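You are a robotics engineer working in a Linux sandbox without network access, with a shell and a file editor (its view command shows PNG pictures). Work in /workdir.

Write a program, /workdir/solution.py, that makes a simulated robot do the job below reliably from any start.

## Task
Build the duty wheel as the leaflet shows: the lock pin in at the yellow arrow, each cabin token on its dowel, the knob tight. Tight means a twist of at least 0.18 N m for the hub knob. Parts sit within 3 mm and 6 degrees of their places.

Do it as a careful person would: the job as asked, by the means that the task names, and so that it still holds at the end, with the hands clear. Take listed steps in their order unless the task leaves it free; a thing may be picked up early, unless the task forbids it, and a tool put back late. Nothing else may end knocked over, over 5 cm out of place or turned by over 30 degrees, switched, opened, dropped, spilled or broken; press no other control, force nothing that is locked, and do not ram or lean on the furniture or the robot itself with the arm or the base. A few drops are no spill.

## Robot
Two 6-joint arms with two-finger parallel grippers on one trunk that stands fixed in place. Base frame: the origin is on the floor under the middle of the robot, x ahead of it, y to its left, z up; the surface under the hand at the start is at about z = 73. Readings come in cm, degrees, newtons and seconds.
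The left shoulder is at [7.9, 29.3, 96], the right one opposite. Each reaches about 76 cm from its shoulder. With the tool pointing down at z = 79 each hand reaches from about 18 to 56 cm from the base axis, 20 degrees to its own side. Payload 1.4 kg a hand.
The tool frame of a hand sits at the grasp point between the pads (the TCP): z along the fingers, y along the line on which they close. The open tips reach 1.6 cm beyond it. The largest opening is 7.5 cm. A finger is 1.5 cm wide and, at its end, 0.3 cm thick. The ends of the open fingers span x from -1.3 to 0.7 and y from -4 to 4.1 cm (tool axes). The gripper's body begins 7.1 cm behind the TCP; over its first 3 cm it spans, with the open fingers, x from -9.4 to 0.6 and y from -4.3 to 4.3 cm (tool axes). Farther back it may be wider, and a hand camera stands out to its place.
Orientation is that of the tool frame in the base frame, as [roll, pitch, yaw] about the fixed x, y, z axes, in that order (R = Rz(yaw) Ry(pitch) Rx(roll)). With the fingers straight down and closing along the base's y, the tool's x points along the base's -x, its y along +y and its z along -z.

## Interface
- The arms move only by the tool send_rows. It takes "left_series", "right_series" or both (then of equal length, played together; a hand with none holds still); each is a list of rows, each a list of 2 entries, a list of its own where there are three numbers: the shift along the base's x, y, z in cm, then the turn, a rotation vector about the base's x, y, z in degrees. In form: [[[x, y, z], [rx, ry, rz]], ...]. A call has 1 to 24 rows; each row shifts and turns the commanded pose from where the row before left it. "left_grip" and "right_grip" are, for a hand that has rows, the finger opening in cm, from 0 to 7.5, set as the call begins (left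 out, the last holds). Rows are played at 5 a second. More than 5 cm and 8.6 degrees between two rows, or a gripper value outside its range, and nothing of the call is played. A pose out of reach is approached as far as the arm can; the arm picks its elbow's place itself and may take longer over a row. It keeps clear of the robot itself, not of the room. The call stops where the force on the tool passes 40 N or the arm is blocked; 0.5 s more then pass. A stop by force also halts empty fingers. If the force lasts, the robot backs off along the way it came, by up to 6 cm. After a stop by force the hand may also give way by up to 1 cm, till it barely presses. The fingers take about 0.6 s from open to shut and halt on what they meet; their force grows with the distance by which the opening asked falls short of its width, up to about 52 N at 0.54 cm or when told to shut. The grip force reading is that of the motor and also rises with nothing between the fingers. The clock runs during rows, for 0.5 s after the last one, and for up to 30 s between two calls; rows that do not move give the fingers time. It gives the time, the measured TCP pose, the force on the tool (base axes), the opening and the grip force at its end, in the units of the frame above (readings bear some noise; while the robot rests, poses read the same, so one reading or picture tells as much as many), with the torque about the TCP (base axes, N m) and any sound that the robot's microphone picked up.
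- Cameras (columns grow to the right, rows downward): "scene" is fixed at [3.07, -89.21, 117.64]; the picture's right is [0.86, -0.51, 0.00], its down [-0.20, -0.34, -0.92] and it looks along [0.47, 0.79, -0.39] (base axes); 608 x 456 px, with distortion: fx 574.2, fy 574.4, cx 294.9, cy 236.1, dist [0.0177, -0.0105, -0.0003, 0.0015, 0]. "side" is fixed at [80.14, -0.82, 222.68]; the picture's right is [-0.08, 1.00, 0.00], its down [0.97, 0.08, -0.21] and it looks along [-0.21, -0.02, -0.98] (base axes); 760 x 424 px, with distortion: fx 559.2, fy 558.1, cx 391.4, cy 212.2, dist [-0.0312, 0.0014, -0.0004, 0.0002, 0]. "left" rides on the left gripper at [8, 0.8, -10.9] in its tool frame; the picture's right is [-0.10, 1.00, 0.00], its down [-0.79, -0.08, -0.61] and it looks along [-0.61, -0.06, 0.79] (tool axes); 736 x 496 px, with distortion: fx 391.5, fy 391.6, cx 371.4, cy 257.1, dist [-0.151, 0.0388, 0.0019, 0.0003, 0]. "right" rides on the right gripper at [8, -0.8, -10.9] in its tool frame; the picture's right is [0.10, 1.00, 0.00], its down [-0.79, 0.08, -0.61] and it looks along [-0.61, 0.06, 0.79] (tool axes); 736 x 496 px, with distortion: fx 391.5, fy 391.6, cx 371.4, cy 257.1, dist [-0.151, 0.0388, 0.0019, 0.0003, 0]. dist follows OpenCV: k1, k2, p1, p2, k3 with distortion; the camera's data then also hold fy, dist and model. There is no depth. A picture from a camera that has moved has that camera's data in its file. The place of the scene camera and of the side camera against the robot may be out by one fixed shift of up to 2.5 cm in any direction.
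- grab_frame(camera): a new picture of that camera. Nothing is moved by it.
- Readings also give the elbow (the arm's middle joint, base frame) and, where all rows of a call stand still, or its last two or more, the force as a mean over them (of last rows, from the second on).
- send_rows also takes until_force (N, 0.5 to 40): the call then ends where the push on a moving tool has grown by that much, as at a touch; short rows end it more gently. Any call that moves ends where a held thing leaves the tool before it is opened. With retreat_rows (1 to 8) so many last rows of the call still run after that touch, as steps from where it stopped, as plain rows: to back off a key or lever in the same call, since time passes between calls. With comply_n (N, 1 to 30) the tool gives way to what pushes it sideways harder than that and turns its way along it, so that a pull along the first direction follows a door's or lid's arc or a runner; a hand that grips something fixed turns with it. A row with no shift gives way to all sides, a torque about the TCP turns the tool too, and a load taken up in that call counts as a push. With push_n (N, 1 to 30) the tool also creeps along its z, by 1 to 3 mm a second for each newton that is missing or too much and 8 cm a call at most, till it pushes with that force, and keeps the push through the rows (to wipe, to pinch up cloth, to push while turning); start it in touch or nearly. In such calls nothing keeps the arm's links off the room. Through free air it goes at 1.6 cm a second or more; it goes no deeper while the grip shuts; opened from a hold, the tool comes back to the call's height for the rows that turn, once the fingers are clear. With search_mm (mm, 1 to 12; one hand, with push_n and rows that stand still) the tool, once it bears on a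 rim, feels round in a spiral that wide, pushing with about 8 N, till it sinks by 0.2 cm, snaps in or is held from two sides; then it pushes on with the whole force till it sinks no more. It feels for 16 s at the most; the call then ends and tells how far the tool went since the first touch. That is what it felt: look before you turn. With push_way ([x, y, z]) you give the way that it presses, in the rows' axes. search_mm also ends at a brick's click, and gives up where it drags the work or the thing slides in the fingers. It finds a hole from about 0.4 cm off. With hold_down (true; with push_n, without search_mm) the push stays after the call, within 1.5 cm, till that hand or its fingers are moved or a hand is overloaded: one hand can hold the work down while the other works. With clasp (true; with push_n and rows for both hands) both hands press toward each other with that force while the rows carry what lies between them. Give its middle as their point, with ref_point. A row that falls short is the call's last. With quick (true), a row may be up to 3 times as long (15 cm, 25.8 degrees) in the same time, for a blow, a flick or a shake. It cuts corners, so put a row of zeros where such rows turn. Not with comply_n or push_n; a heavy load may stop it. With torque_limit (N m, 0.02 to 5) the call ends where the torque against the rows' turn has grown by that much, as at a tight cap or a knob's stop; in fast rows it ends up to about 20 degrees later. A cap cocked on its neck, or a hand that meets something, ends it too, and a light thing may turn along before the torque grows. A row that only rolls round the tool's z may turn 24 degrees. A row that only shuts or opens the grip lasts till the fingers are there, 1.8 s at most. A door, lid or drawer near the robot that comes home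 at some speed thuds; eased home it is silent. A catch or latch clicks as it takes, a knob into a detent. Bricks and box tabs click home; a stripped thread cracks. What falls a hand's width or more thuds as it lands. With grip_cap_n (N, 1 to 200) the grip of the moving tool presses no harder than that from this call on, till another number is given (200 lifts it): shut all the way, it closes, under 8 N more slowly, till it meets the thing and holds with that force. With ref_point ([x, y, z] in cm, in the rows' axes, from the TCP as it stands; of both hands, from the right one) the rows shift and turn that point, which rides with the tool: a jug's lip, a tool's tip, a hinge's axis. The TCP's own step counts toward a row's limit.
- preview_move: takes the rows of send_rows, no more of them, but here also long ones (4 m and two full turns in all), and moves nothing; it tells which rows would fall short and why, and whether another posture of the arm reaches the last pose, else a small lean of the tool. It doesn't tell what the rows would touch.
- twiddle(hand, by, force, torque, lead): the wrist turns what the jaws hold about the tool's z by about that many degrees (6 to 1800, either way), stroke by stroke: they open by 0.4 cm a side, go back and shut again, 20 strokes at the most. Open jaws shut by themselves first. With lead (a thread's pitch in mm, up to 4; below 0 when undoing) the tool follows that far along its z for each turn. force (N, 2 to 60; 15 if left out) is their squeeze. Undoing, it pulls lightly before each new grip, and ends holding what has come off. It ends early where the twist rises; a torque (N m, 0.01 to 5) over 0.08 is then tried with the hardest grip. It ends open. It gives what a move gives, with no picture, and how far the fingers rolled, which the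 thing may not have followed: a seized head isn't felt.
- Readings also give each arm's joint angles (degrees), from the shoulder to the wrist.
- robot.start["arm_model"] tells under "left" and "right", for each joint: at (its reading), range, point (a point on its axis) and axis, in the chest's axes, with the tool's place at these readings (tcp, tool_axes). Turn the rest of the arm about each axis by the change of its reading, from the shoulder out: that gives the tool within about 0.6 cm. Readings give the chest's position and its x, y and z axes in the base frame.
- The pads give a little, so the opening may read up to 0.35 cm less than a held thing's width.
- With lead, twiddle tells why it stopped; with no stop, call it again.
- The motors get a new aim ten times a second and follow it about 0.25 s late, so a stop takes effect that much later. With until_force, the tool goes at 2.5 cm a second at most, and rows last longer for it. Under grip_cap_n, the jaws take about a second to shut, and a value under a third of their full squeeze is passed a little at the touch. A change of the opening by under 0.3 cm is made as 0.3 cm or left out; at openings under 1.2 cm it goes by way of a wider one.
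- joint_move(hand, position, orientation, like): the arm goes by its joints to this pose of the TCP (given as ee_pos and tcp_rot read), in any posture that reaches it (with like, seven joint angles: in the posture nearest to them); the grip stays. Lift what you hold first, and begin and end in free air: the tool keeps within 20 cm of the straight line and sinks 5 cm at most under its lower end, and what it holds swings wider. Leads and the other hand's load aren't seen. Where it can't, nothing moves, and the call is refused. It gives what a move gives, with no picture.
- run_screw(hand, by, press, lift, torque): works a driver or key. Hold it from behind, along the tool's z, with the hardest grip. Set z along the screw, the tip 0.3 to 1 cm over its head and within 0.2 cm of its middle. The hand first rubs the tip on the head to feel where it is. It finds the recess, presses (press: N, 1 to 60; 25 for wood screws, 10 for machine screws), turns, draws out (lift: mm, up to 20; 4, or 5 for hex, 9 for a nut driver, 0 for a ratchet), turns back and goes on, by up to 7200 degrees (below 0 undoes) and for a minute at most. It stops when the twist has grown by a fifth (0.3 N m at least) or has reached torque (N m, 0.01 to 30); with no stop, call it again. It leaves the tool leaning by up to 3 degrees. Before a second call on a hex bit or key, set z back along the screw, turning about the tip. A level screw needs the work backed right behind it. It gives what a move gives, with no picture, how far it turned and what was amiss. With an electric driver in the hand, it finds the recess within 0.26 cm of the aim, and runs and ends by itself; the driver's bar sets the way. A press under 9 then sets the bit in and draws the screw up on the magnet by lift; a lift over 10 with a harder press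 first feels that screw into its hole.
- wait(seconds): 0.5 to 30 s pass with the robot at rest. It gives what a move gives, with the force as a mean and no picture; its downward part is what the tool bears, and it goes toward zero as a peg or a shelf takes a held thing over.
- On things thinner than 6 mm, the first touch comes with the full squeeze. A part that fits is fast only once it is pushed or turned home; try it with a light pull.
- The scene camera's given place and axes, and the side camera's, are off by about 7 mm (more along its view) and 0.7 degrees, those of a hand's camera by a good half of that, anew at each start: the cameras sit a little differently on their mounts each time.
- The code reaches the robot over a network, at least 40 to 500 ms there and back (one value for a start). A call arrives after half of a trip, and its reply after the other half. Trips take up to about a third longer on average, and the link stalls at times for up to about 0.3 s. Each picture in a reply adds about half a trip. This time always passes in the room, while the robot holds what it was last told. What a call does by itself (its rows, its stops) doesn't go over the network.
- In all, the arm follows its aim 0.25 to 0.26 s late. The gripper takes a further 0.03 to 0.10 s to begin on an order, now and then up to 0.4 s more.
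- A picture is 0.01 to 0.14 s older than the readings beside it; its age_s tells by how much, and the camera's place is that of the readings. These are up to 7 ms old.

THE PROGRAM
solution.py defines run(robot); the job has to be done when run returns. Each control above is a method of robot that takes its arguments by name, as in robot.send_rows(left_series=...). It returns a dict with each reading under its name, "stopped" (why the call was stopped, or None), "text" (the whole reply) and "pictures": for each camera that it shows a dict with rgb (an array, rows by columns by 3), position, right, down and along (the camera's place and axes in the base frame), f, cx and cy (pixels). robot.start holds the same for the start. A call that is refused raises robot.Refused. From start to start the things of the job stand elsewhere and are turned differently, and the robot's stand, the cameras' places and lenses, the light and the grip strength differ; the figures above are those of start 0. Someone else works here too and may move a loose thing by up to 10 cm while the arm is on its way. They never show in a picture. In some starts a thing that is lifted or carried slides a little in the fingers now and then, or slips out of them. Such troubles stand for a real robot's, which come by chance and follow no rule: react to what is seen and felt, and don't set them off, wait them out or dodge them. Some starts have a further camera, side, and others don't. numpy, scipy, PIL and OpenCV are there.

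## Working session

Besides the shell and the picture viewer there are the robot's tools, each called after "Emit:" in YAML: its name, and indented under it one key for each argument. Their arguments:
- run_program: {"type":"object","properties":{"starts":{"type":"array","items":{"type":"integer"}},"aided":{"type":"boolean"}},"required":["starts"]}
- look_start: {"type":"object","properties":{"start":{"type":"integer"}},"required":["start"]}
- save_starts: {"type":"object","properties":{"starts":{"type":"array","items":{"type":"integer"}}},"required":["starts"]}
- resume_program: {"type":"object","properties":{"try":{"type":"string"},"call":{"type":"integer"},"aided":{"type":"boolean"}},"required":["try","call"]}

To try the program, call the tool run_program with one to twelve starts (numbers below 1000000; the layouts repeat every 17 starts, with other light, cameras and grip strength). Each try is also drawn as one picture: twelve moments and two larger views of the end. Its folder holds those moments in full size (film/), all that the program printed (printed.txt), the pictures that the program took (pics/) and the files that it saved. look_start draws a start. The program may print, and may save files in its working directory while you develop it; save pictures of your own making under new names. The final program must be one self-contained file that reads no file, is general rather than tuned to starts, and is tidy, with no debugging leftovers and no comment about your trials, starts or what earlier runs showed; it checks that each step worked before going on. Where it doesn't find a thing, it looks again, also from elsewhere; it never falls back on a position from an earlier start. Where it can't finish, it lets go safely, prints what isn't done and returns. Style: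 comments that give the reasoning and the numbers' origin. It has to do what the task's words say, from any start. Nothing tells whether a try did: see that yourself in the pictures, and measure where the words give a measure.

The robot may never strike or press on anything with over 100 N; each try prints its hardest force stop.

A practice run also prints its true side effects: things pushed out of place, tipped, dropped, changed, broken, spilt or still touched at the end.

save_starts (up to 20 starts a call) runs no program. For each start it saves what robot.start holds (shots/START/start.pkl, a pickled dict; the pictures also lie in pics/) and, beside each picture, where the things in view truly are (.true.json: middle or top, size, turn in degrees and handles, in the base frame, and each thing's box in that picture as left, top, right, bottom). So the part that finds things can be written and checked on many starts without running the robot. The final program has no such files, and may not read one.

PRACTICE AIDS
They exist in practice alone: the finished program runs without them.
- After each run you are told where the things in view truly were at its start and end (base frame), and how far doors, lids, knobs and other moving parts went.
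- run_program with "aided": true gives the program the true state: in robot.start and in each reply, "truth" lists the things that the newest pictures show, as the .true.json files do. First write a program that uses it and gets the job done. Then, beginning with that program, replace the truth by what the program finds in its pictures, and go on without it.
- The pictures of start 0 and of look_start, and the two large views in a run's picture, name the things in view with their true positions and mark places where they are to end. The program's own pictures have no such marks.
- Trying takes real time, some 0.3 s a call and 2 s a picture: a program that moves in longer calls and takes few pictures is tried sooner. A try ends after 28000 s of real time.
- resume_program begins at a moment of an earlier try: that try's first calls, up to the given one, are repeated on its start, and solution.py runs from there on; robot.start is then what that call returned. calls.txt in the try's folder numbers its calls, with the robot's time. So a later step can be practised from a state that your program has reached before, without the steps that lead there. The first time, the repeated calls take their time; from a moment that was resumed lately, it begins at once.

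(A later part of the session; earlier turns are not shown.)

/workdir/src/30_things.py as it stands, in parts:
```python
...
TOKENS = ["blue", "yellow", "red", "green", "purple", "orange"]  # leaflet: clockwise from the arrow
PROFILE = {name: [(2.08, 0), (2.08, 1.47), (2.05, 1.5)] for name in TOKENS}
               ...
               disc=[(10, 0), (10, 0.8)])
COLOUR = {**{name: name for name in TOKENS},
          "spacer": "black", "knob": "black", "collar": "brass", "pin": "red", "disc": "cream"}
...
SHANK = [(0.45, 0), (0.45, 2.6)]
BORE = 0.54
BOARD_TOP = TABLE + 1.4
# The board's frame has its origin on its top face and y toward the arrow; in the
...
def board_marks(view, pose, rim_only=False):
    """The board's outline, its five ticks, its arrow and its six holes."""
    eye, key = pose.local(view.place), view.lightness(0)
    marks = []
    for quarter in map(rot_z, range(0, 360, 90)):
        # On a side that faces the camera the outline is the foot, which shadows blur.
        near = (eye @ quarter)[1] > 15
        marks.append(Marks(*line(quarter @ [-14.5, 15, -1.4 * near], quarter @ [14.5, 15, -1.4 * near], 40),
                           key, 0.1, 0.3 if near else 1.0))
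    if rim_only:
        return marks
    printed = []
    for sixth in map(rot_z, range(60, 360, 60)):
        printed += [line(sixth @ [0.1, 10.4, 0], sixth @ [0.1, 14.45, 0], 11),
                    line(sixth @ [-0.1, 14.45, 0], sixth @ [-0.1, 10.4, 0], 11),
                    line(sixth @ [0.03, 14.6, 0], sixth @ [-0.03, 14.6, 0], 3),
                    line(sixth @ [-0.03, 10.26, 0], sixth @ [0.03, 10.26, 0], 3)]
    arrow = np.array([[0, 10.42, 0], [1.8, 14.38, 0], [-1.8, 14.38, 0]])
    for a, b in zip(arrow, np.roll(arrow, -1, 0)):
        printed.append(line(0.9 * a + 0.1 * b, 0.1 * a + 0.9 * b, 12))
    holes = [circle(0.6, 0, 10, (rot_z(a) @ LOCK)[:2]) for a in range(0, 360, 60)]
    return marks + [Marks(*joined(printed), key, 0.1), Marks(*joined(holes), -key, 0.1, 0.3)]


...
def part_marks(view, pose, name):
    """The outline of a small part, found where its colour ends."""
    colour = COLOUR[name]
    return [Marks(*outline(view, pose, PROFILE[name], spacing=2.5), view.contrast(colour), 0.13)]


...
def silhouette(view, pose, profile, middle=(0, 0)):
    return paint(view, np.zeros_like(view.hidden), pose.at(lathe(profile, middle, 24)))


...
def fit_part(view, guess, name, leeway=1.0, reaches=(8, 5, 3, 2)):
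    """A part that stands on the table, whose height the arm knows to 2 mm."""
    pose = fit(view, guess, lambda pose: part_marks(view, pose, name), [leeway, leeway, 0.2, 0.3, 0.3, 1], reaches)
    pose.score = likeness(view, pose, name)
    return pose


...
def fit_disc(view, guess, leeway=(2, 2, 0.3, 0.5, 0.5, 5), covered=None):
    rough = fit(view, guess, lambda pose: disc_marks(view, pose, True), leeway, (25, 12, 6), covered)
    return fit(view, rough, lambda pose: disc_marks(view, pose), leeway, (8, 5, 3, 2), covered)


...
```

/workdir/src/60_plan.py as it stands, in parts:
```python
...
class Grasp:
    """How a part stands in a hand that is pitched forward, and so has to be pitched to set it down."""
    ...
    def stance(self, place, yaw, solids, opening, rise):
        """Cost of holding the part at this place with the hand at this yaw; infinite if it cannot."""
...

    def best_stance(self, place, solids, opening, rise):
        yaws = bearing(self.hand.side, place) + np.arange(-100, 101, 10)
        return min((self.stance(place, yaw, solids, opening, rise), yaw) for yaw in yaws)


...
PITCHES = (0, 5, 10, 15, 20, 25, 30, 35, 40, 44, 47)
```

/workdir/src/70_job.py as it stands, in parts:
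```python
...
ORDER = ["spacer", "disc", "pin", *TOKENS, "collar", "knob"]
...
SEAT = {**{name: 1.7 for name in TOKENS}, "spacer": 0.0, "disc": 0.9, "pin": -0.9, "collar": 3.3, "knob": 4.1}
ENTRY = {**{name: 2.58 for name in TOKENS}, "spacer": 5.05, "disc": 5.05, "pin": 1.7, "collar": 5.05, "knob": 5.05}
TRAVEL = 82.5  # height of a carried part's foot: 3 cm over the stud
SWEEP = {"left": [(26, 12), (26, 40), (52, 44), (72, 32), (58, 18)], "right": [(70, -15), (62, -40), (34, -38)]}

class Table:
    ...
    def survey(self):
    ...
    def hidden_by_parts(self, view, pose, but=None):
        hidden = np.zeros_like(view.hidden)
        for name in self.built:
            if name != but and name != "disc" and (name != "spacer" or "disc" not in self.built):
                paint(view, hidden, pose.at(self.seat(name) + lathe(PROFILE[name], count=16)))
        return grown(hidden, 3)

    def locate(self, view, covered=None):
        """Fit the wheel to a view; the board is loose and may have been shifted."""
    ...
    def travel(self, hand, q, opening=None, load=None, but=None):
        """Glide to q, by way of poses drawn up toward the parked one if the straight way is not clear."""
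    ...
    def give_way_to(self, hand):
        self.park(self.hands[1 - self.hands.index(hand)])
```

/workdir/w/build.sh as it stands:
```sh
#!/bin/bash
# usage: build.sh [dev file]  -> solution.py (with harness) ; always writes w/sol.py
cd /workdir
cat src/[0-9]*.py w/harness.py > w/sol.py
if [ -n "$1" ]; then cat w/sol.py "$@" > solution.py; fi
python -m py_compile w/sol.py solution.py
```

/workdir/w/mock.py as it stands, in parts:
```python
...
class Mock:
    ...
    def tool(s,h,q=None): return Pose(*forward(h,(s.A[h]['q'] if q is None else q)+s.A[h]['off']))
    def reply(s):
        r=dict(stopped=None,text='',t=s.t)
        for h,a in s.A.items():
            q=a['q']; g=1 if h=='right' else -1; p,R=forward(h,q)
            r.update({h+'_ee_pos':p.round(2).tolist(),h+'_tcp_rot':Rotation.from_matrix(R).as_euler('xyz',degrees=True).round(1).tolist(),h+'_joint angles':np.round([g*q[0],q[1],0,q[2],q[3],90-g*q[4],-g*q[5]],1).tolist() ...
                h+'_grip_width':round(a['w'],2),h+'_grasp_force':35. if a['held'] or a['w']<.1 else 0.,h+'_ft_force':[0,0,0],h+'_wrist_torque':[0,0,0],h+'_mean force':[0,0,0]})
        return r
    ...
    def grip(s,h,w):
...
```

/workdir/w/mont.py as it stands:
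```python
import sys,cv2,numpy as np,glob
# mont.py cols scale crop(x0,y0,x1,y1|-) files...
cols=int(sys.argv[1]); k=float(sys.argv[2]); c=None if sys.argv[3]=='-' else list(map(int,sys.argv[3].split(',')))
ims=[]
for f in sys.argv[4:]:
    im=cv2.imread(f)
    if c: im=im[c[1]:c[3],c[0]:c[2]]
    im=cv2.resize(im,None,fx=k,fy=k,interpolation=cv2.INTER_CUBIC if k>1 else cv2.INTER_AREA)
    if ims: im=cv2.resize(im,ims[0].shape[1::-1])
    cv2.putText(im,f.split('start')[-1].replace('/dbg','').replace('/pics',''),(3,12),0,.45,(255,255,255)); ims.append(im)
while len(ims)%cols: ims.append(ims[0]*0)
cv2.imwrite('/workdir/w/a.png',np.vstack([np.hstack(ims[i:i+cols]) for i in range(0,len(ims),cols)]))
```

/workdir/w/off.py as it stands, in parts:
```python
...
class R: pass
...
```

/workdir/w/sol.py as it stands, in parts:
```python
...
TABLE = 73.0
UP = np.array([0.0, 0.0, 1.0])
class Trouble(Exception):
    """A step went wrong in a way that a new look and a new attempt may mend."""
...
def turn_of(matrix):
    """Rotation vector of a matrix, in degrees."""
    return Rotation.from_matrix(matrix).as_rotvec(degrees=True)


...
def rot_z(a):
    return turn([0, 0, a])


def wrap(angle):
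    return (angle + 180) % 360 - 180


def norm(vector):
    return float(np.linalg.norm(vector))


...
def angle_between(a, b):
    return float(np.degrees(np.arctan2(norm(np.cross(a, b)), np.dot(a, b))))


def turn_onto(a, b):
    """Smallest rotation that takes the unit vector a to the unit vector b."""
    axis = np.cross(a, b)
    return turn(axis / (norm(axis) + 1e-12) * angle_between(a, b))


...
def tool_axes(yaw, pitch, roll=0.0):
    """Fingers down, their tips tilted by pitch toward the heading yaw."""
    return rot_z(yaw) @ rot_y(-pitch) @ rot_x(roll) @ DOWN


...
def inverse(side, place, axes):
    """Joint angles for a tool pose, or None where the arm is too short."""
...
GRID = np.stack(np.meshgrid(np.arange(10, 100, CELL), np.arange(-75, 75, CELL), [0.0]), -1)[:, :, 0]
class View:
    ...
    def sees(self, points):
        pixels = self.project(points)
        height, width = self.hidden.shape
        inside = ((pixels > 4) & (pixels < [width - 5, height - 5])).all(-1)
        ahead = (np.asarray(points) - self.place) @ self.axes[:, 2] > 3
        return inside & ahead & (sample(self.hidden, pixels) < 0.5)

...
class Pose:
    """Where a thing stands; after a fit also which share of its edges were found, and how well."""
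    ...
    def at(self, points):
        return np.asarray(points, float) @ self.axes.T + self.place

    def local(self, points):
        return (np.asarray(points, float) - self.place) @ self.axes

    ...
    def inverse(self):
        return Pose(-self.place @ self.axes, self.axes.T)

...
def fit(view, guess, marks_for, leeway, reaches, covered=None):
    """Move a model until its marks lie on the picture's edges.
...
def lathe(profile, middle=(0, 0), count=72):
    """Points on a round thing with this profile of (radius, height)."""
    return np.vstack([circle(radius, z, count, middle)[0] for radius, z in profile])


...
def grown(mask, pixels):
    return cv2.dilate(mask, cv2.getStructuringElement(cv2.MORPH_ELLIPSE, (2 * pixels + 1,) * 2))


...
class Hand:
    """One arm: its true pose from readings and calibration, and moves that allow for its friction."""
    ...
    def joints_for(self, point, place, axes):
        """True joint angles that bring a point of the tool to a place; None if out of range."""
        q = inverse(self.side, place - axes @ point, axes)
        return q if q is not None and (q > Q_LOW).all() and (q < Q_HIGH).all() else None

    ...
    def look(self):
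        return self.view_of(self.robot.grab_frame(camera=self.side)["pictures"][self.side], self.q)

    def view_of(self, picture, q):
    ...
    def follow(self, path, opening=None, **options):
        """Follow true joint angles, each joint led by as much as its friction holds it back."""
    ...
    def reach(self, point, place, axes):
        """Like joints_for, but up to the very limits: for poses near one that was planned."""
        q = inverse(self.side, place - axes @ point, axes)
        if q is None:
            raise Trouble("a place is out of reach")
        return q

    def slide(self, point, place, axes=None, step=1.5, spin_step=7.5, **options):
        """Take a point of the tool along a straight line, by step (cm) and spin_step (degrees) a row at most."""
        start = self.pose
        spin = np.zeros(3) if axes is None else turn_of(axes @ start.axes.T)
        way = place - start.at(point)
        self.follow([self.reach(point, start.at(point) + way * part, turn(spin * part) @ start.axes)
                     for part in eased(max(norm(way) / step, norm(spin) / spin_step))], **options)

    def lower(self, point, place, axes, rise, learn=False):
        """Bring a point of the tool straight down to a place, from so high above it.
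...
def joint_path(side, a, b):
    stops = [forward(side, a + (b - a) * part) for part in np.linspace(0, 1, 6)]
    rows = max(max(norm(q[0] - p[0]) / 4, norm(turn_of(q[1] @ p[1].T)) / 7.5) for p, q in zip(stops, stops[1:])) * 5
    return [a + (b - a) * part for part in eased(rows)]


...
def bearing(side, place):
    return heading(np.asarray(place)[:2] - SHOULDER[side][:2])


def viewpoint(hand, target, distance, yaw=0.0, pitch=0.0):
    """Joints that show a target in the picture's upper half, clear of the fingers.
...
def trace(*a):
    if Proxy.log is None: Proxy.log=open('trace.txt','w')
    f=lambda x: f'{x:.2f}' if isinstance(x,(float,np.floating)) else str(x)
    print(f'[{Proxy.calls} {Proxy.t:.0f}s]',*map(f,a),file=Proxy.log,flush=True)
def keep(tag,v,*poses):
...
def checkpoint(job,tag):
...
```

```bash
cd /workdir; sed -i 's/-1.4 \* near/-1.2 * near/g; s/^BOARD_TOP = TABLE + 1.4/BOARD_TOP = TABLE + 1.4  # the board is 1.2 thick and stands on pads/' src/30_things.py
python - <<'E'
s=open('src/60_plan.py').read()
s=s.replace('''    def best_stance(self, place, solids, opening, rise):
        yaws = bearing(self.hand.side, place) + np.arange(-100, 101, 10)
        return min((self.stance(place, yaw, solids, opening, rise), yaw) for yaw in yaws)
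''','''    def stances(self, place, solids, opening, rise):
        """Cost and yaw of all stances that serve, cheapest first."""
        yaws = bearing(self.hand.side, place) + np.arange(-100, 101, 10)
        costs = [self.stance(place, yaw, solids, opening, rise) for yaw in yaws]
        return sorted((cost, yaw) for cost, yaw in zip(costs, yaws) if cost < np.inf)

    def axes(self, yaw):
        return tool_axes(yaw, self.pitch)

    @property
    def rise(self):
        """Height from which the open fingers come down, clear of the part's top while they still sway."""
        return HEIGHT[self.name] - self.SIZES[self.name][2] + 1.3
''')
open('src/60_plan.py','w').write(s)
s=open('src/30_things.py').read()
s=s.replace("COLOUR = {","HEIGHT = {**{name: profile[-1][1] for name, profile in PROFILE.items()}, \"disc\": 2.4}\nCOLOUR = {")
open('src/30_things.py','w').write(s)
E
cat > src/80_work.py <<'E'


class Job(Table):
    """Picking parts up and putting them on the wheel."""

    def plan(self, name):
        """The cheapest hand, pitch and yaws that serve both where the part lies and where it belongs."""
        solids, start, end = self.solids(name), self.loose[name], self.board.at(self.seat(name))
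        options = []
        for hand, pitch in itertools.product(self.hands, PITCHES):
            grasp = Grasp(hand, name, pitch)
            takes = grasp.stances(start.place, solids, grasp.opening, grasp.rise)
            puts = grasp.stances(end, solids, grasp.width + 1, ENTRY[name] - SEAT[name] + 2) if takes else []
            for (take, take_yaw), (put, put_yaw) in itertools.product(takes, puts):
                # The disc is best turned to the arrow on its way; what is left has to be turned on the stud.
                left = abs(wrap(start.yaw + put_yaw - take_yaw - self.board.yaw)) * (name == "disc")
                options.append((take + put + pitch / 25 + left / 60, grasp, take_yaw, put_yaw))
        return min(options, key=lambda option: option[0], default=None)

    def above(self, grasp, point, place, axes, rise):
        """Joints for a pose so high over a place, drawn back toward the shoulder as far as reach demands."""
        back = rot_z(bearing(grasp.hand.side, place)) @ [-1, 0, 0]
        for distance in np.arange(0, 8, 0.5):
            q = grasp.hand.joints_for(point, place + rise * UP + distance * back, axes)
            if q is not None:
                return q
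        raise Trouble(f"there is no room to move over the {grasp.name}")

    def lift(self, grasp, straight, rise):
        """Go straight up until clear, then on to the whole rise."""
        hand = grasp.hand
        place, axes = hand.pose.at(grasp.foot), hand.pose.axes
        path = [hand.reach(grasp.foot, place + height * UP, axes) for height in np.arange(0.3, straight + 0.5, 0.8)]
        end = self.above(grasp, grasp.foot, place, axes, max(rise, straight + 1))
        hand.follow(path + joint_path(hand.side, path[-1], end)[1:])

    def sight(self, view, name, leeway=1.0):
        """A loose part where it was last seen, or near there."""
        guess = self.loose[name]
        if name == "disc":
            pose = fit_disc(view, guess, (leeway, leeway, 0.2, 0.4, 0.4, 4))
            pose.score = pose.share
        else:
            pose = fit_part(view, guess, name, leeway, (20, 12, 7, 4, 2.5, 2))
        keep(f"{name} {pose.score:.2f}", view, pose)
        if pose.score < 0.6:
            raise Trouble(f"the {name} is not where it was")
        self.loose[name] = pose
        return pose

    def pick(self, grasp, yaw):
        hand, name, axes = grasp.hand, grasp.name, grasp.axes(yaw)
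        self.give_way_to(hand)
        self.travel(hand, self.above(grasp, grasp.foot, self.loose[name].place, axes, 6.5), grasp.opening)
        part = self.sight(hand.look(), name)
        trace("far", part.place, part.score)
        for height in (0.3, 0, 0, 0):
            hand.lower(grasp.foot, part.place + height * UP, axes, grasp.rise, learn=True)
            part = self.sight(hand.look(), name, 0.4)
            miss = (part.place - hand.pose.at(grasp.foot)) @ rot_z(yaw)
            trace("near", part.place, part.score, "miss", miss)
            if (np.abs(miss) < [0.2, 0.25, 0.15]).all():
                break
        hand.grip(0, 5, grip_cap_n=45)
        trace("grip", hand.opening, hand.reply[hand.side + "_grasp_force"])
        if not -0.45 < hand.opening - grasp.width < 0.2:
            raise Trouble(f"the fingers missed the {name}")
        grasp.held = hand.pose.inverse() * part
        grasp.held.place[1] = 0
        del self.loose[name]
        self.lift(grasp, 3 if name == "pin" else 1.5, 6)

    def feel_held(self, grasp, view, leeway=0.15):
        """Measure how the part sits in the fingers; returns its pose in this view."""
        guess, name = view.tool * grasp.held, grasp.name
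        if name == "disc":
            pose = fit_disc(view, guess, [leeway * 2] * 3 + [2, 2, 3])
        else:
            pose = fit(view, guess, lambda pose: part_marks(view, pose, name), [leeway] * 3 + [1.5] * 3, (10, 6, 4, 2.5, 2))
        keep(f"held {pose.share:.2f} {pose.count}", view, pose)
        grasp.held = view.tool.inverse() * pose
        trace("  held", grasp.held.place - grasp.foot, "up", turn_of(turn_onto(grasp.axes(0).T @ UP, grasp.held.axes[:, 2]))[:2], pose.share, pose.count)
        return pose

    def aim(self, grasp, wheel=None):
        """One look at part and wheel: the wheel's pose, the part's, and the tool axes that set it upright."""
        view = grasp.hand.look()
        part = self.feel_held(grasp, view)
        if wheel is None:
            wheel = self.locate(view, grown(silhouette(view, part, PROFILE[grasp.name]), 4))
        trace("  at", (wheel.local(part.place) - self.seat(grasp.name)) @ wheel.axes.T, "lean", angle_between(part.axes[:, 2], wheel.axes[:, 2]),
              "wheel", wheel.place, wheel.lean, wheel.share, wheel.count, "F", grasp.hand.reply[grasp.hand.side + "_ft_force"])
        return wheel, part, turn_onto(part.axes[:, 2], wheel.axes[:, 2]) @ view.tool.axes

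    def insert(self, grasp, yaw, known=None):
        hand, name = grasp.hand, grasp.name
        seat = self.seat(name)
        depth = ENTRY[name] - SEAT[name]
        load = grasp.held.at(lathe(PROFILE[name] + SHANK * (name == "pin"), count=24))
        self.travel(hand, self.above(grasp, grasp.held.place, self.board.at(seat), grasp.axes(yaw), depth + 2.5), load=load)
        wheel, part, axes = self.aim(grasp, known)
        for shift in PECKS:
            hand.lower(grasp.held.place, wheel.at(seat + (depth + 0.5) * UP + shift), axes, 1.5, learn=True)
            wheel, part, axes = self.aim(grasp, known)
            hand.lower(grasp.held.place, wheel.at(seat + (depth - 1) * UP + shift), axes, 3)
            wheel, part, axes = self.aim(grasp, known)
            if wheel.local(part.place)[2] < ENTRY[name] - 0.4 or name == "knob":
                break
            trace("MISSED")
        else:
            raise Trouble(f"the {name} did not go in")
        if name == "knob":
            return
        for press in (0.3, 0.9, 1.6):
            if wheel.local(part.place)[2] < seat[2] + 0.2:
                break
            hand.slide(grasp.held.place, wheel.at(seat - press * UP), axes, step=0.7)
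            wheel, part, axes = self.aim(grasp, known)
        grasp.part = wheel.inverse() * part

    def release(self, grasp):
        grasp.hand.grip(grasp.width + 1.1, 4)
        self.lift(grasp, grasp.rise - 1, 6)

    def measure_disc(self, view):
        """Fit board and disc each by itself, to learn how the disc is turned on its stud."""
        self.disc_known = False
        guess = self.board * self.disc
        covered = self.hidden_by_parts(view, self.board)
        disc = fit_disc(view, guess, (0.5, 0.5, 0.3, 0.5, 0.5, 3), covered)
        board = fit(view, self.board, lambda pose: board_marks(view, pose), [0.6, 0.6, 0.25, 0.4, 0.4, 1.5], (14, 9, 6, 4, 2.5, 2),
                    np.maximum(covered, grown(silhouette(view, disc, PROFILE["disc"]), 4)))
        keep("disc", view, disc, board)
        seen = board.inverse() * disc
        trace("disc", seen.place, seen.yaw, seen.lean, disc.share, disc.count, board.share, board.count, board.spread)
        if min(disc.share, board.share) < 0.6 or norm(seen.place - SEAT["disc"] * UP) > 0.6:
            raise Trouble("the disc is not down on its stud")
        self.board = Pose([*board.place[:2], BOARD_TOP], rot_z(board.yaw))
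        self.disc = Pose(SEAT["disc"] * UP, rot_z(seen.yaw))
        return disc

    def twisting_stance(self, name):
        """The grasp that can turn a part on the stud through the widest angle, and its first and last yaw."""
        place, solids = self.board.at(self.seat(name)), self.solids(name)
        options = []
        for hand, pitch in itertools.product(self.hands, PITCHES):
            grasp = Grasp(hand, name, pitch)
            yaws = sorted(yaw for cost, yaw in grasp.stances(place, solids, grasp.opening, grasp.rise) if cost < 2.2)
            for run in np.split(yaws, np.flatnonzero(np.diff(yaws) > 11) + 1):
                if len(run) > 2:
                    options.append((min(run[-1] - run[0], 150) - pitch, grasp, run[0], run[-1]))
        if not options:
            raise Trouble(f"no hand can turn the {name}")
        return max(options, key=lambda option: option[0])[1:]

    def turn_disc(self):
        grasp, low, high = self.twisting_stance("disc")
        hand = grasp.hand
        self.give_way_to(hand)
        for _ in range(8):
            by = float(np.clip(-self.disc.yaw, low - high, high - low))
            yaw = (low + high - by) / 2
            place = self.board.at(self.seat("disc"))
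            self.travel(hand, self.above(grasp, grasp.foot, place, grasp.axes(yaw), 7), grasp.opening, but="disc")
            disc = self.measure_disc(hand.look())
            if abs(self.disc.yaw) < 0.7:
                return
            by = float(np.clip(-self.disc.yaw, low - high, high - low))
            hand.lower(grasp.foot, disc.place + 0.2 * UP, grasp.axes(yaw), 4.2, learn=True)
            hand.grip(0, 5, grip_cap_n=20)
            start = hand.pose
            hand.slide(grasp.foot, start.at(grasp.foot), rot_z(by) @ start.axes, spin_step=5)
            turned = turn_of(hand.pose.axes @ start.axes.T)[2]
            trace("turned", by, turned)
            self.disc = Pose(self.disc.place, rot_z(turned) @ self.disc.axes)
            hand.grip(grasp.opening, 4)
            self.lift(grasp, 3, 7)
        raise Trouble("the red hole does not come to the arrow")

    def add(self, name):
        plan = self.plan(name)
        if plan is None:
            raise Trouble(f"no hand can bring the {name}")
        cost, grasp, take_yaw, put_yaw = plan
        hand, known = grasp.hand, None
        trace("=====", name, cost, hand.side, grasp.pitch, take_yaw, put_yaw)
        if name == "disc":
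            self.give_way_to(hand)
            seat = self.board.at([0, 0, ENTRY[name] + 0.5])
            self.travel(hand, self.above(grasp, grasp.foot, seat, grasp.axes(put_yaw), 2), grasp.opening)
            hand.lower(grasp.foot, seat, grasp.axes(put_yaw), 1.5, learn=True)
            known = self.locate(hand.look())
        self.pick(grasp, take_yaw)
        self.insert(grasp, put_yaw, known)
        if name == "knob":
            return grasp
        self.release(grasp)
        self.built.append(name)
        view = hand.look()
        if name == "disc":
            self.disc = Pose(SEAT[name] * UP, rot_z(grasp.part.yaw))
            self.measure_disc(view)
            self.turn_disc()
        else:
            wheel = self.locate(view)
            part = fit_part(view, wheel * Pose(self.seat(name)), name, 0.3)
            keep(f"done {part.score:.2f}", view, part)
            trace("done", (wheel.local(part.place) - self.seat(name)) @ wheel.axes.T, part.score)
            if name == "pin":
                self.measure_disc(view)


PECKS = [np.zeros(3)] * 2 + [rot_z(a) @ [0.18, 0, 0] for a in (0, 180, 60, 240, 120, 300)] + [rot_z(a) @ [0.34, 0, 0] for a in range(0, 360, 40)]
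E
cat > w/e4.py <<'E'


@guarded
def run(robot):
    job=Job(robot); job.survey()
    trace({n:p.place for n,p in job.loose.items()})
    for name in ORDER:
        checkpoint(job,name)
        if name not in job.loose: trace('NOT SEEN',name); return
        try: job.add(name)
        except Trouble as e:
            trace('TROUBLE',e)
            if name in TOKENS and 'no hand' in str(e): continue
            return
E
sed -i 's/"right": \[(70, -15), (62, -40), (34, -38)\]/"right": [(70, -15), (62, -40), (38, -42), (27, -30)]/' src/70_job.py
w/build.sh w/e4.py && python w/mock.py 2 4 9 && cut -c1-170 /tmp/mock/2/trace.txt | grep -v '  held\|  at' | tail -50
```

```text
CRASH can't multiply sequence by non-int of type 'numpy.bool'
2 t=72 not placed: ['spacer', 'disc', 'pin', 'blue', 'yellow', 'red', 'green', 'purple', 'orange', 'collar', 'knob'] events {} real 8s
CRASH can't multiply sequence by non-int of type 'numpy.bool'
4 t=74 not placed: ['spacer', 'disc', 'pin', 'blue', 'yellow', 'red', 'green', 'purple', 'orange', 'collar', 'knob'] events {} real 7s
CRASH can't multiply sequence by non-int of type 'numpy.bool'
9 t=71 not placed: ['spacer', 'disc', 'pin', 'blue', 'yellow', 'red', 'green', 'purple', 'orange', 'collar', 'knob'] events {} real 8s
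[40 68s] calibration 14 [0.05 0.06 0.07 0.05 0.09 0.03] [52.41 -6.04 74.4 ] -89.96
[40 68s] {'spacer': array([57.45, 21.26, 73.17]), 'disc': array([ 42.82, -39.84,  73.03]), 'pin': array([ 62.13, -23.31,  73.18]), 'blue': array([27.12, 20.77, 73.19]), '
[40 68s] CHECKPOINT spacer
[40 68s] ===== spacer 1.79 left 25 -9.64 -37.83
[42 72s] far [57.49 21.23 73.04] 1.00
[42 72s] CRASH Traceback (most recent call last):
  File "/workdir/solution.py", line 1374, in run
    try: f(robot)
         ~^^^^^^^
  File "/workdir/solution.py", line 1387, in run
    try: job.add(name)
         ~~~~~~~^^^^^^
  File "/workdir/solution.py", line 1290, in add
    self.pick(grasp, take_yaw)
    ~~~~~~~~~^^^^^^^^^^^^^^^^^
  File "/workdir/solution.py", line 1155, in pick
    hand.lower(grasp.foot, part.place + height * UP, axes, grasp.rise, learn=True)
    ~~~~~~~~~~^^^^^^^^^^^^^^^^^^^^^^^^^^^^^^^^^^^^^^^^^^^^^^^^^^^^^^^^^^^^^^^^^^^^
  File "/workdir/solution.py", line 741, in lower
    rows = [top + back] * 2 * (self.pose.at(point)[2] < place[2] + rise - 1)
           ~~~~~~~~~~~~~~~~~^~~~~~~~~~~~~~~~~~~~~~~~~~~~~~~~~~~~~~~~~~~~~~~~
TypeError: can't multiply sequence by non-int of type 'numpy.bool'
```

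```bash
cd /workdir; sed -i 's/rows = \[top + back\] \* 2 \* (self.pose.at(point)\[2\] < place\[2\] + rise - 1)/rows = [top + back] * (2 if self.pose.at(point)[2] < place[2] + rise - 1 else 0)/' src/40_hand.py
w/build.sh w/e4.py && python w/mock.py 2 4 9 && cut -c1-150 /tmp/mock/2/trace.txt | grep -v '  held\|  at' | tail -40
```

```text
2 t=267 not placed: ['pin', 'red', 'green', 'purple', 'orange', 'collar', 'knob'] events {} real 14s
4 t=573 not placed: ['collar', 'knob'] events {} real 26s
9 t=267 not placed: ['red', 'green', 'purple', 'orange', 'collar', 'knob'] events {} real 14s
[40 68s] ===== spacer 1.79 left 25 -9.64 -37.83
[42 72s] far [57.49 21.23 73.04] 1.00
[44 75s] near [57.49 21.23 73.01] 1.00 miss [ 0.02  0.01 -0.35]
[46 78s] near [57.48 21.23 73.01] 1.00 miss [-0.02  0.03  0.04]
[47 80s] grip 4.90 35.00
[59 100s] done [-0.01  0.03  0.03] 0.94
[59 100s] CHECKPOINT disc
[59 100s] ===== disc 0.67 right 15 -14.97 17.30
[65 116s] far [ 42.73 -39.83  72.99] 1.00
[67 119s] near [ 42.73 -39.83  73.01] 1.00 miss [ 0.01  0.01 -0.26]
[69 123s] near [ 42.73 -39.84  73.01] 1.00 miss [-0.    0.   -0.02]
[70 125s] grip 3.10 35.00
[82 146s] disc [ 0.01 -0.    0.9 ] 3.42 0.06 0.97 266 1.00 141 [0.01 0.01 0.01 0.05 0.05 0.04]
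[84 148s] disc [ 0.01 -0.    0.89] 3.44 0.03 0.97 266 1.00 131 [0.01 0.02 0.01 0.07 0.05 0.04]
[87 155s] turned -3.44 -3.41
[91 161s] disc [ 0.01 -0.    0.9 ] 0.06 0.05 0.97 271 1.00 127 [0.01 0.02 0.01 0.07 0.05 0.04]
[91 161s] CHECKPOINT pin
[91 161s] ===== pin 1.20 right 30 6.79 23.57
[93 165s] far [ 62.18 -23.4   73.08] 1.00
[95 168s] near [ 62.2  -23.4   73.02] 1.00 miss [-0.03 -0.   -0.44]
[97 172s] near [ 62.19 -23.4   73.02] 1.00 miss [-0.06 -0.01 -0.06]
[98 174s] grip 1.70 35.00
[114 198s] done [-0.58 -0.31  0.07] 0.13
[114 198s] disc [-0.08  0.    0.87] -0.25 0.22 1.00 49 0.94 91 [0.03 0.03 0.03 0.13 0.11 0.15]
[114 198s] CHECKPOINT blue
[114 198s] ===== blue 1.18 right 20 67.41 21.57
[116 203s] far [26.93 20.98 73.05] 1.00
[118 206s] near [26.92 20.95 73.03] 1.00 miss [ 0.02  0.01 -0.24]
[120 210s] near [26.93 20.99 73.  ] 1.00 miss [ 0.02  0.01 -0.02]
[121 212s] grip 4.10 35.00
[131 231s] done [-0.02  0.01  0.04] 1.00
[131 231s] CHECKPOINT yellow
[131 231s] ===== yellow 1.82 left 35 -17.18 -42.55
[134 239s] far [48.55 17.07 73.05] 1.00
[136 242s] near [48.56 17.07 73.01] 1.00 miss [ 0.08 -0.01 -0.29]
[138 246s] near [48.58 17.06 73.  ] 1.00 miss [ 0.03 -0.02 -0.02]
[139 248s] grip 4.10 35.00
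[149 267s] done [0.   0.03 0.03] 1.00
[149 267s] CHECKPOINT red
[149 267s] NOT SEEN red
```

```bash
cd /workdir; sed -i "s/trace('NOT SEEN',name); return/trace('NOT SEEN',name); continue/" w/e4.py; w/build.sh w/e4.py
```

```text
(no output)
```

Emit:
run_program:
  starts: [4,7]

```text
start 4: the program ran to its end; ended at 80 s after 48 calls; force stops 0; side effects: none; picture: runs/015_start4/film.png
truly, at the start (base frame, cm): duty board middle [52.5, -11.0, 76.2], turned -90.0 degrees; spacer ring middle [62.3, 9.9, 73.4], turned 177.0 degrees; brass collar middle [41.1, 20.0, 73.4], turned -9.0 degrees; dowel disc middle [35.2, -45.3, 74.2], turned 116.0 degrees; lock pin middle [68.7, -30.3, 75.7], turned -55.0 degrees; blue cabin token middle [24.9, 11.3, 73.7], turned 95.0 degrees; yellow cabin token middle [48.6, 9.6, 73.7], turned 76.0 degrees; red cabin token middle [41.5, 33.3, 73.7], turned -17.0 degrees; green cabin token middle [32.9, 4.5, 73.7], turned 46.0 degrees; purple cabin token middle [62.1, 27.6, 73.7], turned 92.0 degrees; orange cabin token middle [55.5, 9.4, 73.7], turned -101.0 degrees; hub knob middle [57.0, 20.6, 74.1], turned 128.0 degrees; pin holder middle [62.5, -33.0, 74.6], turned -90.0 degrees
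truly, at the end (base frame, cm): duty board middle [52.5, -11.0, 76.2], turned -90.0 degrees; spacer ring middle [62.3, 9.9, 73.4], turned 177.0 degrees; brass collar middle [41.1, 20.0, 73.4], turned -9.0 degrees; dowel disc middle [35.2, -45.3, 74.2], turned 116.0 degrees; lock pin middle [68.7, -30.3, 75.7], turned -55.0 degrees; blue cabin token middle [24.9, 11.3, 73.7], turned 95.0 degrees; yellow cabin token middle [48.6, 9.6, 73.7], turned 76.0 degrees; red cabin token middle [41.5, 33.3, 73.7], turned -17.0 degrees; green cabin token middle [32.9, 4.5, 73.7], turned 46.0 degrees; purple cabin token middle [62.1, 27.6, 73.7], turned 92.0 degrees; orange cabin token middle [55.5, 9.4, 73.7], turned -101.0 degrees; hub knob middle [57.0, 20.6, 74.1], turned 128.0 degrees; leaflet middle [81.9, -9.3, 86.3], turned -89.0 degrees; pin holder middle [62.5, -33.0, 74.6], turned -90.0 degrees

start 7: the program ran to its end; ended at 140 s after 87 calls; force stops 0; side effects: none; picture: runs/015_start7/film.png
truly, at the start (base frame, cm): duty board middle [47.7, 5.2, 76.2], turned -1.0 degrees; spacer ring middle [61.4, 30.1, 73.4], turned 75.0 degrees; brass collar middle [40.0, 27.4, 73.4], turned 3.0 degrees; dowel disc middle [27.6, -29.8, 74.2], turned 31.0 degrees; lock pin middle [56.9, -17.4, 75.7], turned 80.0 degrees; blue cabin token middle [39.1, 38.2, 73.7], turned -91.0 degrees; yellow cabin token middle [47.3, 26.2, 73.7], turned -97.0 degrees; red cabin token middle [37.9, 46.9, 73.7], turned 121.0 degrees; green cabin token middle [26.4, 23.6, 73.7], turned -66.0 degrees; purple cabin token middle [49.1, 49.1, 73.7], turned -73.0 degrees; orange cabin token middle [51.1, 37.4, 73.7], turned -102.0 degrees; hub knob middle [56.5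, 45.4, 74.1], turned 49.0 degrees; pin holder middle [62.5, -18.0, 74.6], turned -90.0 degrees
truly, at the end (base frame, cm): duty board middle [47.7, 5.2, 76.2], turned -1.0 degrees; spacer ring middle [47.7, 5.2, 74.9], turned 43.0 degrees; brass collar middle [40.0, 27.4, 73.4], turned 3.0 degrees; dowel disc middle [27.6, -29.8, 74.2], turned 31.0 degrees; lock pin middle [47.9, 13.8, 75.8], turned 114.0 degrees; blue cabin token middle [39.1, 38.2, 73.7], turned -91.0 degrees; yellow cabin token middle [47.3, 26.2, 73.7], turned -97.0 degrees; red cabin token middle [37.9, 46.9, 73.7], turned 121.0 degrees; green cabin token middle [26.4, 23.6, 73.7], turned -66.0 degrees; purple cabin token middle [49.1, 49.1, 73.7], turned -73.0 degrees; orange cabin token middle [51.1, 37.4, 73.7], turned -102.0 degrees; hub knob middle [56.5, 45.4, 74.1], turned 49.0 degrees; leaflet middle [82.1, 9.9, 86.3], turned -92.0 degrees; pin holder middle [62.5, -18.0, 74.6], turned -90.0 degrees
```

```bash
cd /workdir; cut -c1-190 runs/015_start4/trace.txt; echo; cut -c1-190 runs/015_start7/trace.txt; ls runs/015_start7/pics | head -50 | tr '\n' ' '
```

```text
[40 62s] calibration 13 [0.13 0.1  0.13 0.2  0.2  0.16] [ 52.7  -11.52  74.4 ] -90.49
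[40 62s] {'spacer': array([62.59,  9.29, 73.08]), 'disc': array([ 34.42, -45.82,  72.99]), 'pin': array([ 69.2 , -31.02,  72.73]), 'blue': array([25.1 , 11.35, 72.96]), 'yellow': array([49.1
[40 62s] CHECKPOINT spacer
[40 62s] ===== spacer 2.22 left 35 -20.10 -41.64
[42 71s] far [62.5   9.43 72.86] 0.84
[44 74s] near [62.38  9.31 72.79] 0.66 miss [ 0.08 -0.07 -0.54]
[46 77s] near [62.37  9.23 72.76] 0.64 miss [-0.14 -0.14 -0.18]
[48 80s] TROUBLE the spacer is not where it was

[40 61s] calibration 13 [0.07 0.07 0.1  0.22 0.07 0.19] [47.2   4.71 74.4 ] -1.34
[40 61s] {'spacer': array([61.25, 29.7 , 73.02]), 'pin': array([ 56.38, -18.53,  72.56]), 'blue': array([38.76, 37.91, 72.92]), 'yellow': array([47.21, 25.66, 72.65]), 'red': array([37.61, 4
[40 61s] CHECKPOINT spacer
[40 61s] ===== spacer 1.47 left 15 -0.31 -31.54
[42 69s] far [61.27 29.39 73.07] 0.91
[44 71s] near [61.26 29.33 73.03] 0.86 miss [ 0.2  -0.06 -0.36]
[46 74s] near [61.31 29.31 73.  ] 0.69 miss [ 0.94 -0.27  0.21]
[48 78s] near [61.33 29.33 73.04] 0.78 miss [-0.23  0.18  0.18]
[50 81s] near [61.28 29.33 73.04] 0.91 miss [-0.42  0.1  -0.23]
[51 82s] grip 4.72 44.60
[54 88s]   held [0.41 0.01 0.14] up [-0.41  0.71] 0.97 125
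[54 88s]   at [ 0.38 -0.35  8.02] lean 0.22 wheel [47.22  4.46 74.52] 0.28 1.00 169 F [4.9, -2.2, 0.3]
[56 90s]   held [0.41 0.01 0.14] up [-0.29  0.62] 0.98 126
[56 90s]   at [0.44 0.02 5.87] lean 0.29 wheel [47.07  4.36 74.33] 0.18 0.98 192 F [-0.9, 0.6, 0.7]
[58 94s]   held [0.4  0.01 0.15] up [-0.21  0.63] 0.88 113
[58 94s]   at [ 0.37 -0.21  5.12] lean 1.01 wheel [47.05  4.32 74.3 ] 0.19 0.99 186 F [-0.4, 0.9, 7.7]
[58 94s] MISSED
[60 97s]   held [0.39 0.01 0.17] up [-0.32  0.61] 0.85 111
[60 97s]   at [ 0.5  -0.41  6.07] lean 1.47 wheel [47.06  4.35 74.32] 0.22 1.00 170 F [0.8, 0.3, 1.7]
[62 100s]   held [0.42 0.01 0.12] up [-0.42  0.87] 0.94 120
[62 100s]   at [0.03 0.03 4.15] lean 0.19 wheel [47.03  4.35 74.31] 0.19 0.98 199 F [0.0, 0.6, 0.7]
[64 103s]   held [0.41 0.   0.13] up [0.04 0.74] 0.69 89
[64 103s]   at [-0.08 -0.01  0.06] lean 0.47 wheel [47.06  4.42 74.35] 0.27 0.95 186 F [-0.4, 1.2, 5.3]
[67 107s] done [-0.13  0.08  0.26] 0.68
[67 107s] CHECKPOINT disc
[67 107s] NOT SEEN disc
[67 107s] CHECKPOINT pin
[67 107s] ===== pin 1.20 right 30 12.82 46.15
[70 114s] far [ 56.14 -17.99  72.73] 1.00
[72 117s] near [ 56.15 -18.39  72.67] 0.92 miss [-0.22 -0.4  -0.68]
[74 121s] near [ 56.13 -18.4   72.66] 0.83 miss [-0.   -0.03 -0.03]
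[75 123s] grip 1.66 39.80
[78 128s]   held [0.03 0.04 0.03] up [-0.37  0.25] 1.00 57
[78 128s]   at [-0.31 -0.43  5.12] lean 0.88 wheel [47.1   5.04 74.29] 0.38 1.00 144 F [-4.8, -4.9, -0.6]
[80 131s]   held [0.03 0.03 0.  ] up [-0.29 -0.06] 1.00 57
[80 131s]   at [-0.22  0.11  3.11] lean 0.44 wheel [47.24  4.94 74.33] 0.33 0.99 138 F [0.3, 0.3, 1.2]
[82 134s]   held [0.04 0.04 0.01] up [-0.49  0.23] 0.98 56
[82 134s]   at [0.05 0.03 1.73] lean 0.50 wheel [47.23  4.92 74.29] 0.32 0.99 136 F [-0.3, 0.2, 1.8]
[84 136s]   held [ 0.03  0.02 -0.01] up [-0.18 -0.29] 1.00 57
[84 136s]   at [ 0.01 -0.12 -0.21] lean 0.34 wheel [47.    5.16 74.31] 0.32 0.97 128 F [-0.4, -0.1, 1.6]
[87 140s] done [-0.02 -0.12 -0.42] 0.99
[87 140s] disc [-0.05  0.92  0.9 ] -0.68 0.59 0.07 10 0.99 97 [0.03 0.04 0.03 0.09 0.13 0.16]
[87 140s] TROUBLE the disc is not down on its stud
000_left.json 000_left.png 000_right.json 000_right.png 000_scene.json 000_scene.png 000_side.json 000_side.png 001_scene.json 001_scene.png 005_left.json 005_left.png 007_left.json 007_left.png 010_left.json 010_left.png 012_left.json 012_left.png 015_left.json 015_left.png 017_left.json 017_left.png 020_left.json 020_left.png 022_left.json 022_left.png 025_left.json 025_left.png 029_right.json 029_right.png 031_right.json 031_right.png 034_right.json 034_right.png 036_right.json 036_right.png 039_right.json 039_right.png 041_right.json 041_right.png 044_right.json 044_right.png 046_right.json 046_right.png 049_right.json 049_right.png 053_left.json 053_left.png 055_left.json 055_left.png 
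```

```bash
cd /workdir; python w/mont.py 3 0.7 - runs/015_start4/dbg/00{42,44,48}.jpg runs/015_start7/dbg/00{46,67,82}.jpg; cp w/a.png w/b.png; python w/mont.py 3 0.6 - runs/015_start7/pics/0{29,41,44,46,49}_right.png runs/015_start7/pics/001_scene.png
```

```text
(no output)
```

View /workdir/w/b.png

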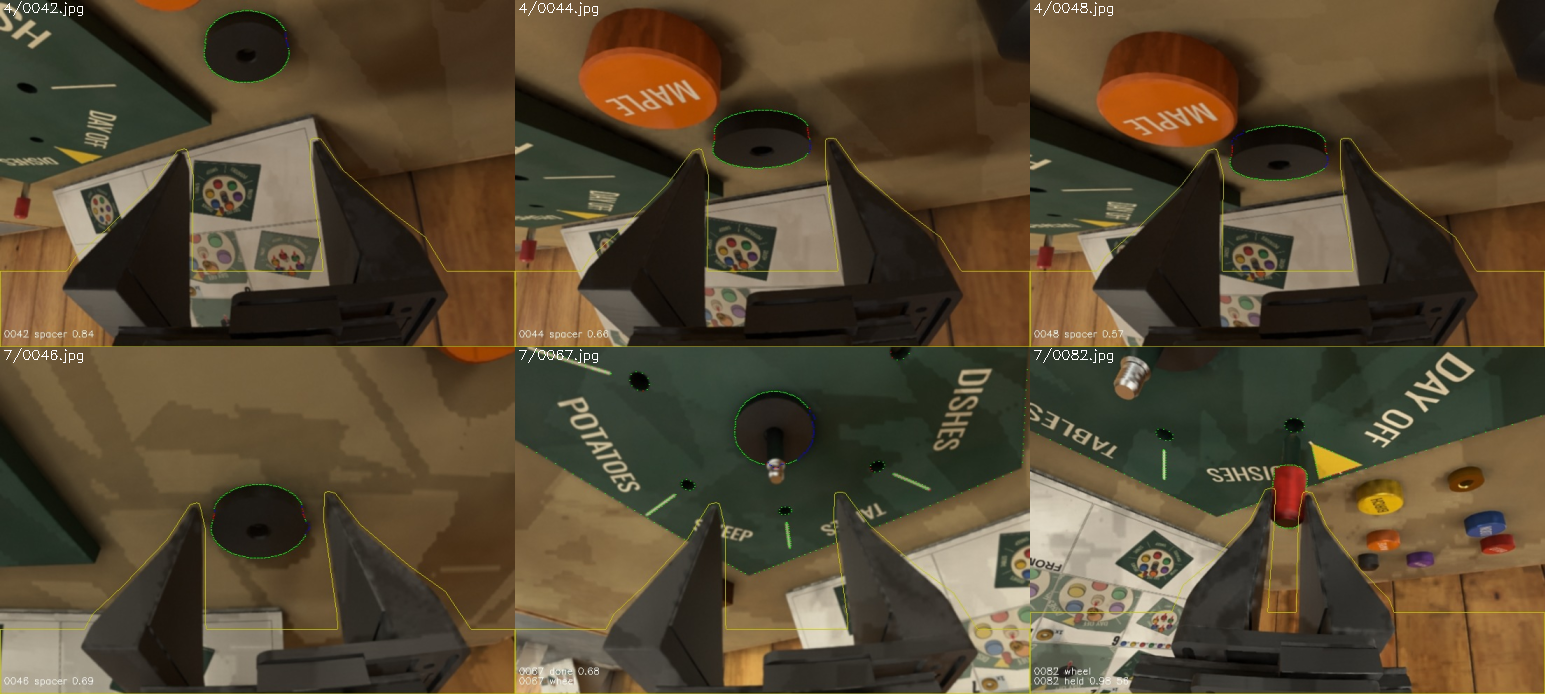

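View /workdir/w/a.png

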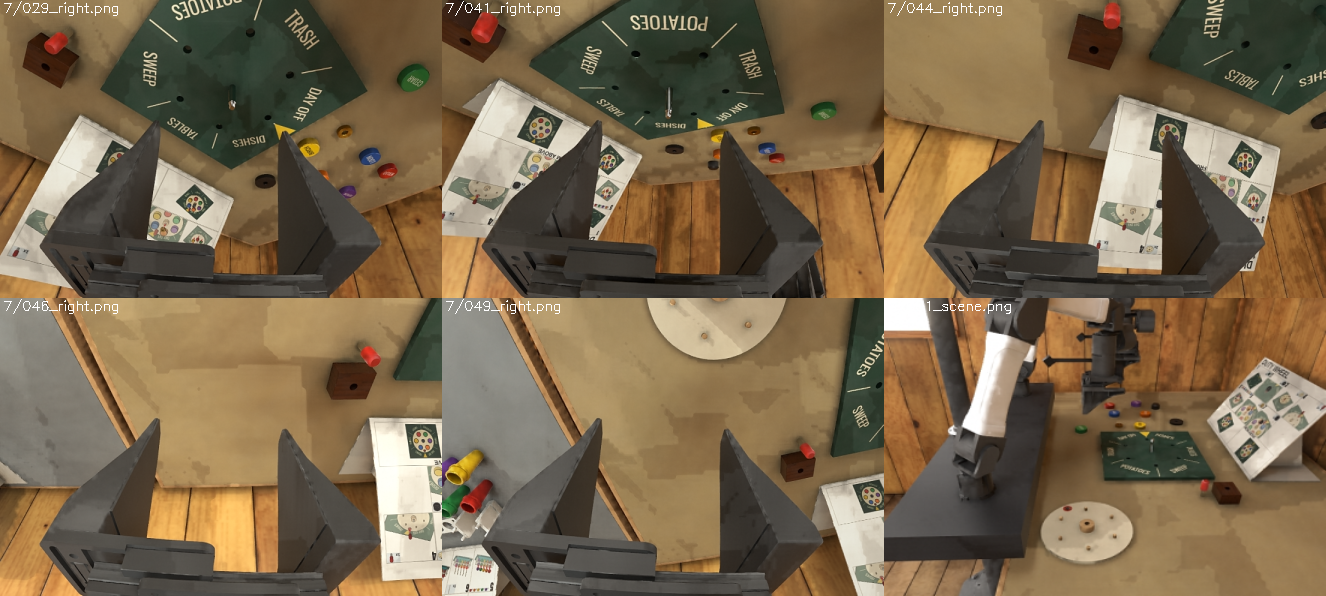

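```bash
cd /workdir/w; cat > t18.py <<'E'
from off import *
r=R(); r.start=pickle.load(open('/workdir/shots/2/start.pkl','rb')); H={s:Hand(r,s) for s in('left','right')}
def cover(S):
    cnt=np.zeros(GRID.shape[:2]); disc=cnt.copy()
    for s,L in S.items():
        h=H[s]; h.gain=np.ones(3,np.float32)
        for x,y,yaw in L:
            q=viewpoint(h,[x,y,TABLE],40,yaw)
            if q is None: print('none',s,x,y); continue
            v=h.view_of(r.start['pictures'][s],q); print(s,x,y,q,v.place)
            near=np.linalg.norm(GRID+73*UP-v.place,axis=-1)<62
            m=np.uint8(v.sees(GRID+73.5*UP)&near)
            cnt+=cv2.erode(m,cv2.getStructuringElement(2,(13,13))); disc+=cv2.filter2D(np.float32(m),-1,cv2.getStructuringElement(2,(41,41))/1310.)>.93
    for j in range(270,30,-10): print(f'{GRID[j,0,1]:4.0f}',''.join(str(int(c)) if c else '.' for c in cnt[j,16:150:4]),' ',''.join(str(int(c)) if c else '.' for c in disc[j,16:150:4]))
cover({"left": [(26, 10,-60), (26, 34,0),(28,50,40), (50, 44,0), (70, 34,0), (56, 18,0),(38,22,0)], "right": [(70, -15,0), (62, -40,0), (42, -42,0), (27, -38,-60),(27,-22,60)]})
E
python t18.py
```

```text
left 26 10 [-45.9    0.98  98.74  80.28  -0.   -59.1 ] [ 29.2   21.94 111.04]
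none left 26 34
left 28 50 [41.16  6.82 92.49 80.69 -0.   41.11] [ 26.34  37.75 111.04]
left 50 44 [16.46 22.97 73.75 73.29  0.21  1.17] [ 32.11  38.31 108.32]
left 70 34 [ 2.64 53.8  27.83 78.38  0.32  0.88] [ 45.42  32.46 104.52]
left 56 18 [-14.54  37.93  50.71  81.36   0.18   1.03] [ 37.74  22.38 108.32]
left 38 22 [-15.42  12.98  85.22  81.81  -0.     1.39] [ 26.01  25.   111.04]
right 70 -15 [14.16 40.5  55.69 58.81 -0.41 -0.88] [ 43.44 -21.23 102.25]
right 62 -40 [-9.12 40.99 47.8  76.2  -0.26 -0.97] [ 40.55 -36.17 106.55]
right 42 -42 [-17.09  14.08  84.28  76.64  -0.12  -1.34] [ 27.17 -37.06 109.82]
right 27 -38 [-19.95  -8.61 107.66  80.95  -0.   -60.9 ] [ 25.04 -25.8  111.04]
right 27 -22 [ 22.   -11.61 110.11  81.5   -0.    58.86] [ 25.04 -34.2  111.04]
  60 ....111111111111122111222111211111   .....1111....1111.........111111..
  55 1111111111122122223222223322221111   11111111111...111111111..1111111..
  50 111111111112333333333345444333211.   111111111111112222332111122211....
  45 1111111111222333333444555433333...   ..........11122333333311233331....
  40 ..........222333333444533333333221   ............11112231122112222211..
  35 .........1111122224332222222222221   ...........1111.111112111221111111
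  30 ........11111121122222322222111111   ...........111..11112211.111111111
  25 .......111111122122222343222211111   ..........1111...1122221.11111111.
  20 11....11111111123333345555543211..   .........1111111112222222221111...
  15 1111122221111113333345555554333321   11......11111111113333344333211...
  10 1222333333322233324445555543333321   111111121111.....1112332333332211.
   5 1223333333321222223334455333332221   11122233222111111111221112222111..
   0 1233332223223222222321112223333322   11111221111111222211.111111122....
  -5 1333322221233332223454222223333111   111.22211111.2222211..111111111111
 -10 1223322221124445444555553222222221   11.1111111111.22221221..2222211111
 -15 2222222211123555444544555322222222   2211111.......11333332212222222111
 -20 222211122112223433344434333222221.   111111111111122222222211122211111.
 -25 1111111111222333333443222222111111   ........11111222221..111112111111.
 -30 ......1112333333332332222222111111   ............11222111.1111112111111
 -35 1111111111222222222222222322222222   ......1111112222211112111112221111
 -40 1111111112222222222333333333222222   1111111111122112222112211111122222
 -45 1111111122211112223333333223222222   ..1111111..11111111123222211....1.
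 -50 ...1111122211111112333332211....12   .....1111.11111.....11222.........
 -55 ....1112222211....111122222.......   ......1111111.......11111.........
```

```bash
cd /workdir/w; cat > t18.py <<'E'
from off import *
r=R(); r.start=pickle.load(open('/workdir/shots/2/start.pkl','rb')); H={s:Hand(r,s) for s in('left','right')}
X,Y=GRID[...,0],GRID[...,1]
C=[]
for s,h in H.items():
    h.gain=np.ones(3,np.float32); g=1 if s=='left' else -1
    for x in range(22,76,4):
      for y in range(6,60,4):
        for yaw in(-90,-60,0,60,90):
            q=viewpoint(h,[x,g*y,TABLE],40,yaw)
            if q is None: continue
            v=h.view_of(r.start['pictures'][s],q)
            m=np.uint8(v.sees(GRID+73.5*UP)&(np.linalg.norm(GRID+73*UP-v.place,axis=-1)<56))
            C.append((s,(x,g*y,yaw),cv2.erode(m,cv2.getStructuringElement(2,(13,13)))>0,cv2.filter2D(np.float32(m),-1,cv2.getStructuringElement(2,(41,41))/1310.)>.9))
for s,n,small,disc in(('left',6,(X>18)&(X<78)&(Y>-2)&(Y<56)&(np.hypot(X-6,Y-30)<73),X<0),('right',5,(X>40)&(X<78)&(Y>-48)&(Y<-10),(X>24)&(X<58)&(Y>-54)&(Y<-22))):
    L=[c for c in C if c[0]==s]; A=np.array([np.r_[c[2][small],c[3][disc]] for c in L])[:,::3]; best=None; rng=np.random.default_rng(0)
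    for rep in range(12):
        S=list(rng.integers(0,len(L),n))
        for it in range(4*n):
            S.pop(0); c=A[S].sum(0); S.append(int((A@np.float32((c==0)+.08*(c==1))).argmax()))
        c=A[S].sum(0); sc=(c>0).mean()+.08*(c>1).mean()
        if best is None or sc>best[0]: best=(sc,(c>0).mean(),(c>1).mean(),[L[i][1] for i in S])
    print(s,best)
E
time python t18.py
```

```text
left (np.float64(1.0698971837282074), np.float64(0.9995529727313366), np.float64(0.8793026374608851), [(46, 42, -90), (34, 22, 60), (34, 26, 0), (66, 30, 0), (46, 42, 60), (46, 14, -60)])
right (np.float64(1.0682023156611822), np.float64(0.9993906154783668), np.float64(0.8601462522851919), [(50, -42, -90), (46, -42, 60), (66, -30, 60), (46, -30, -60), (26, -30, -60)])
real	0m31.140s
user	0m32.224s
sys	0m0.348s
```

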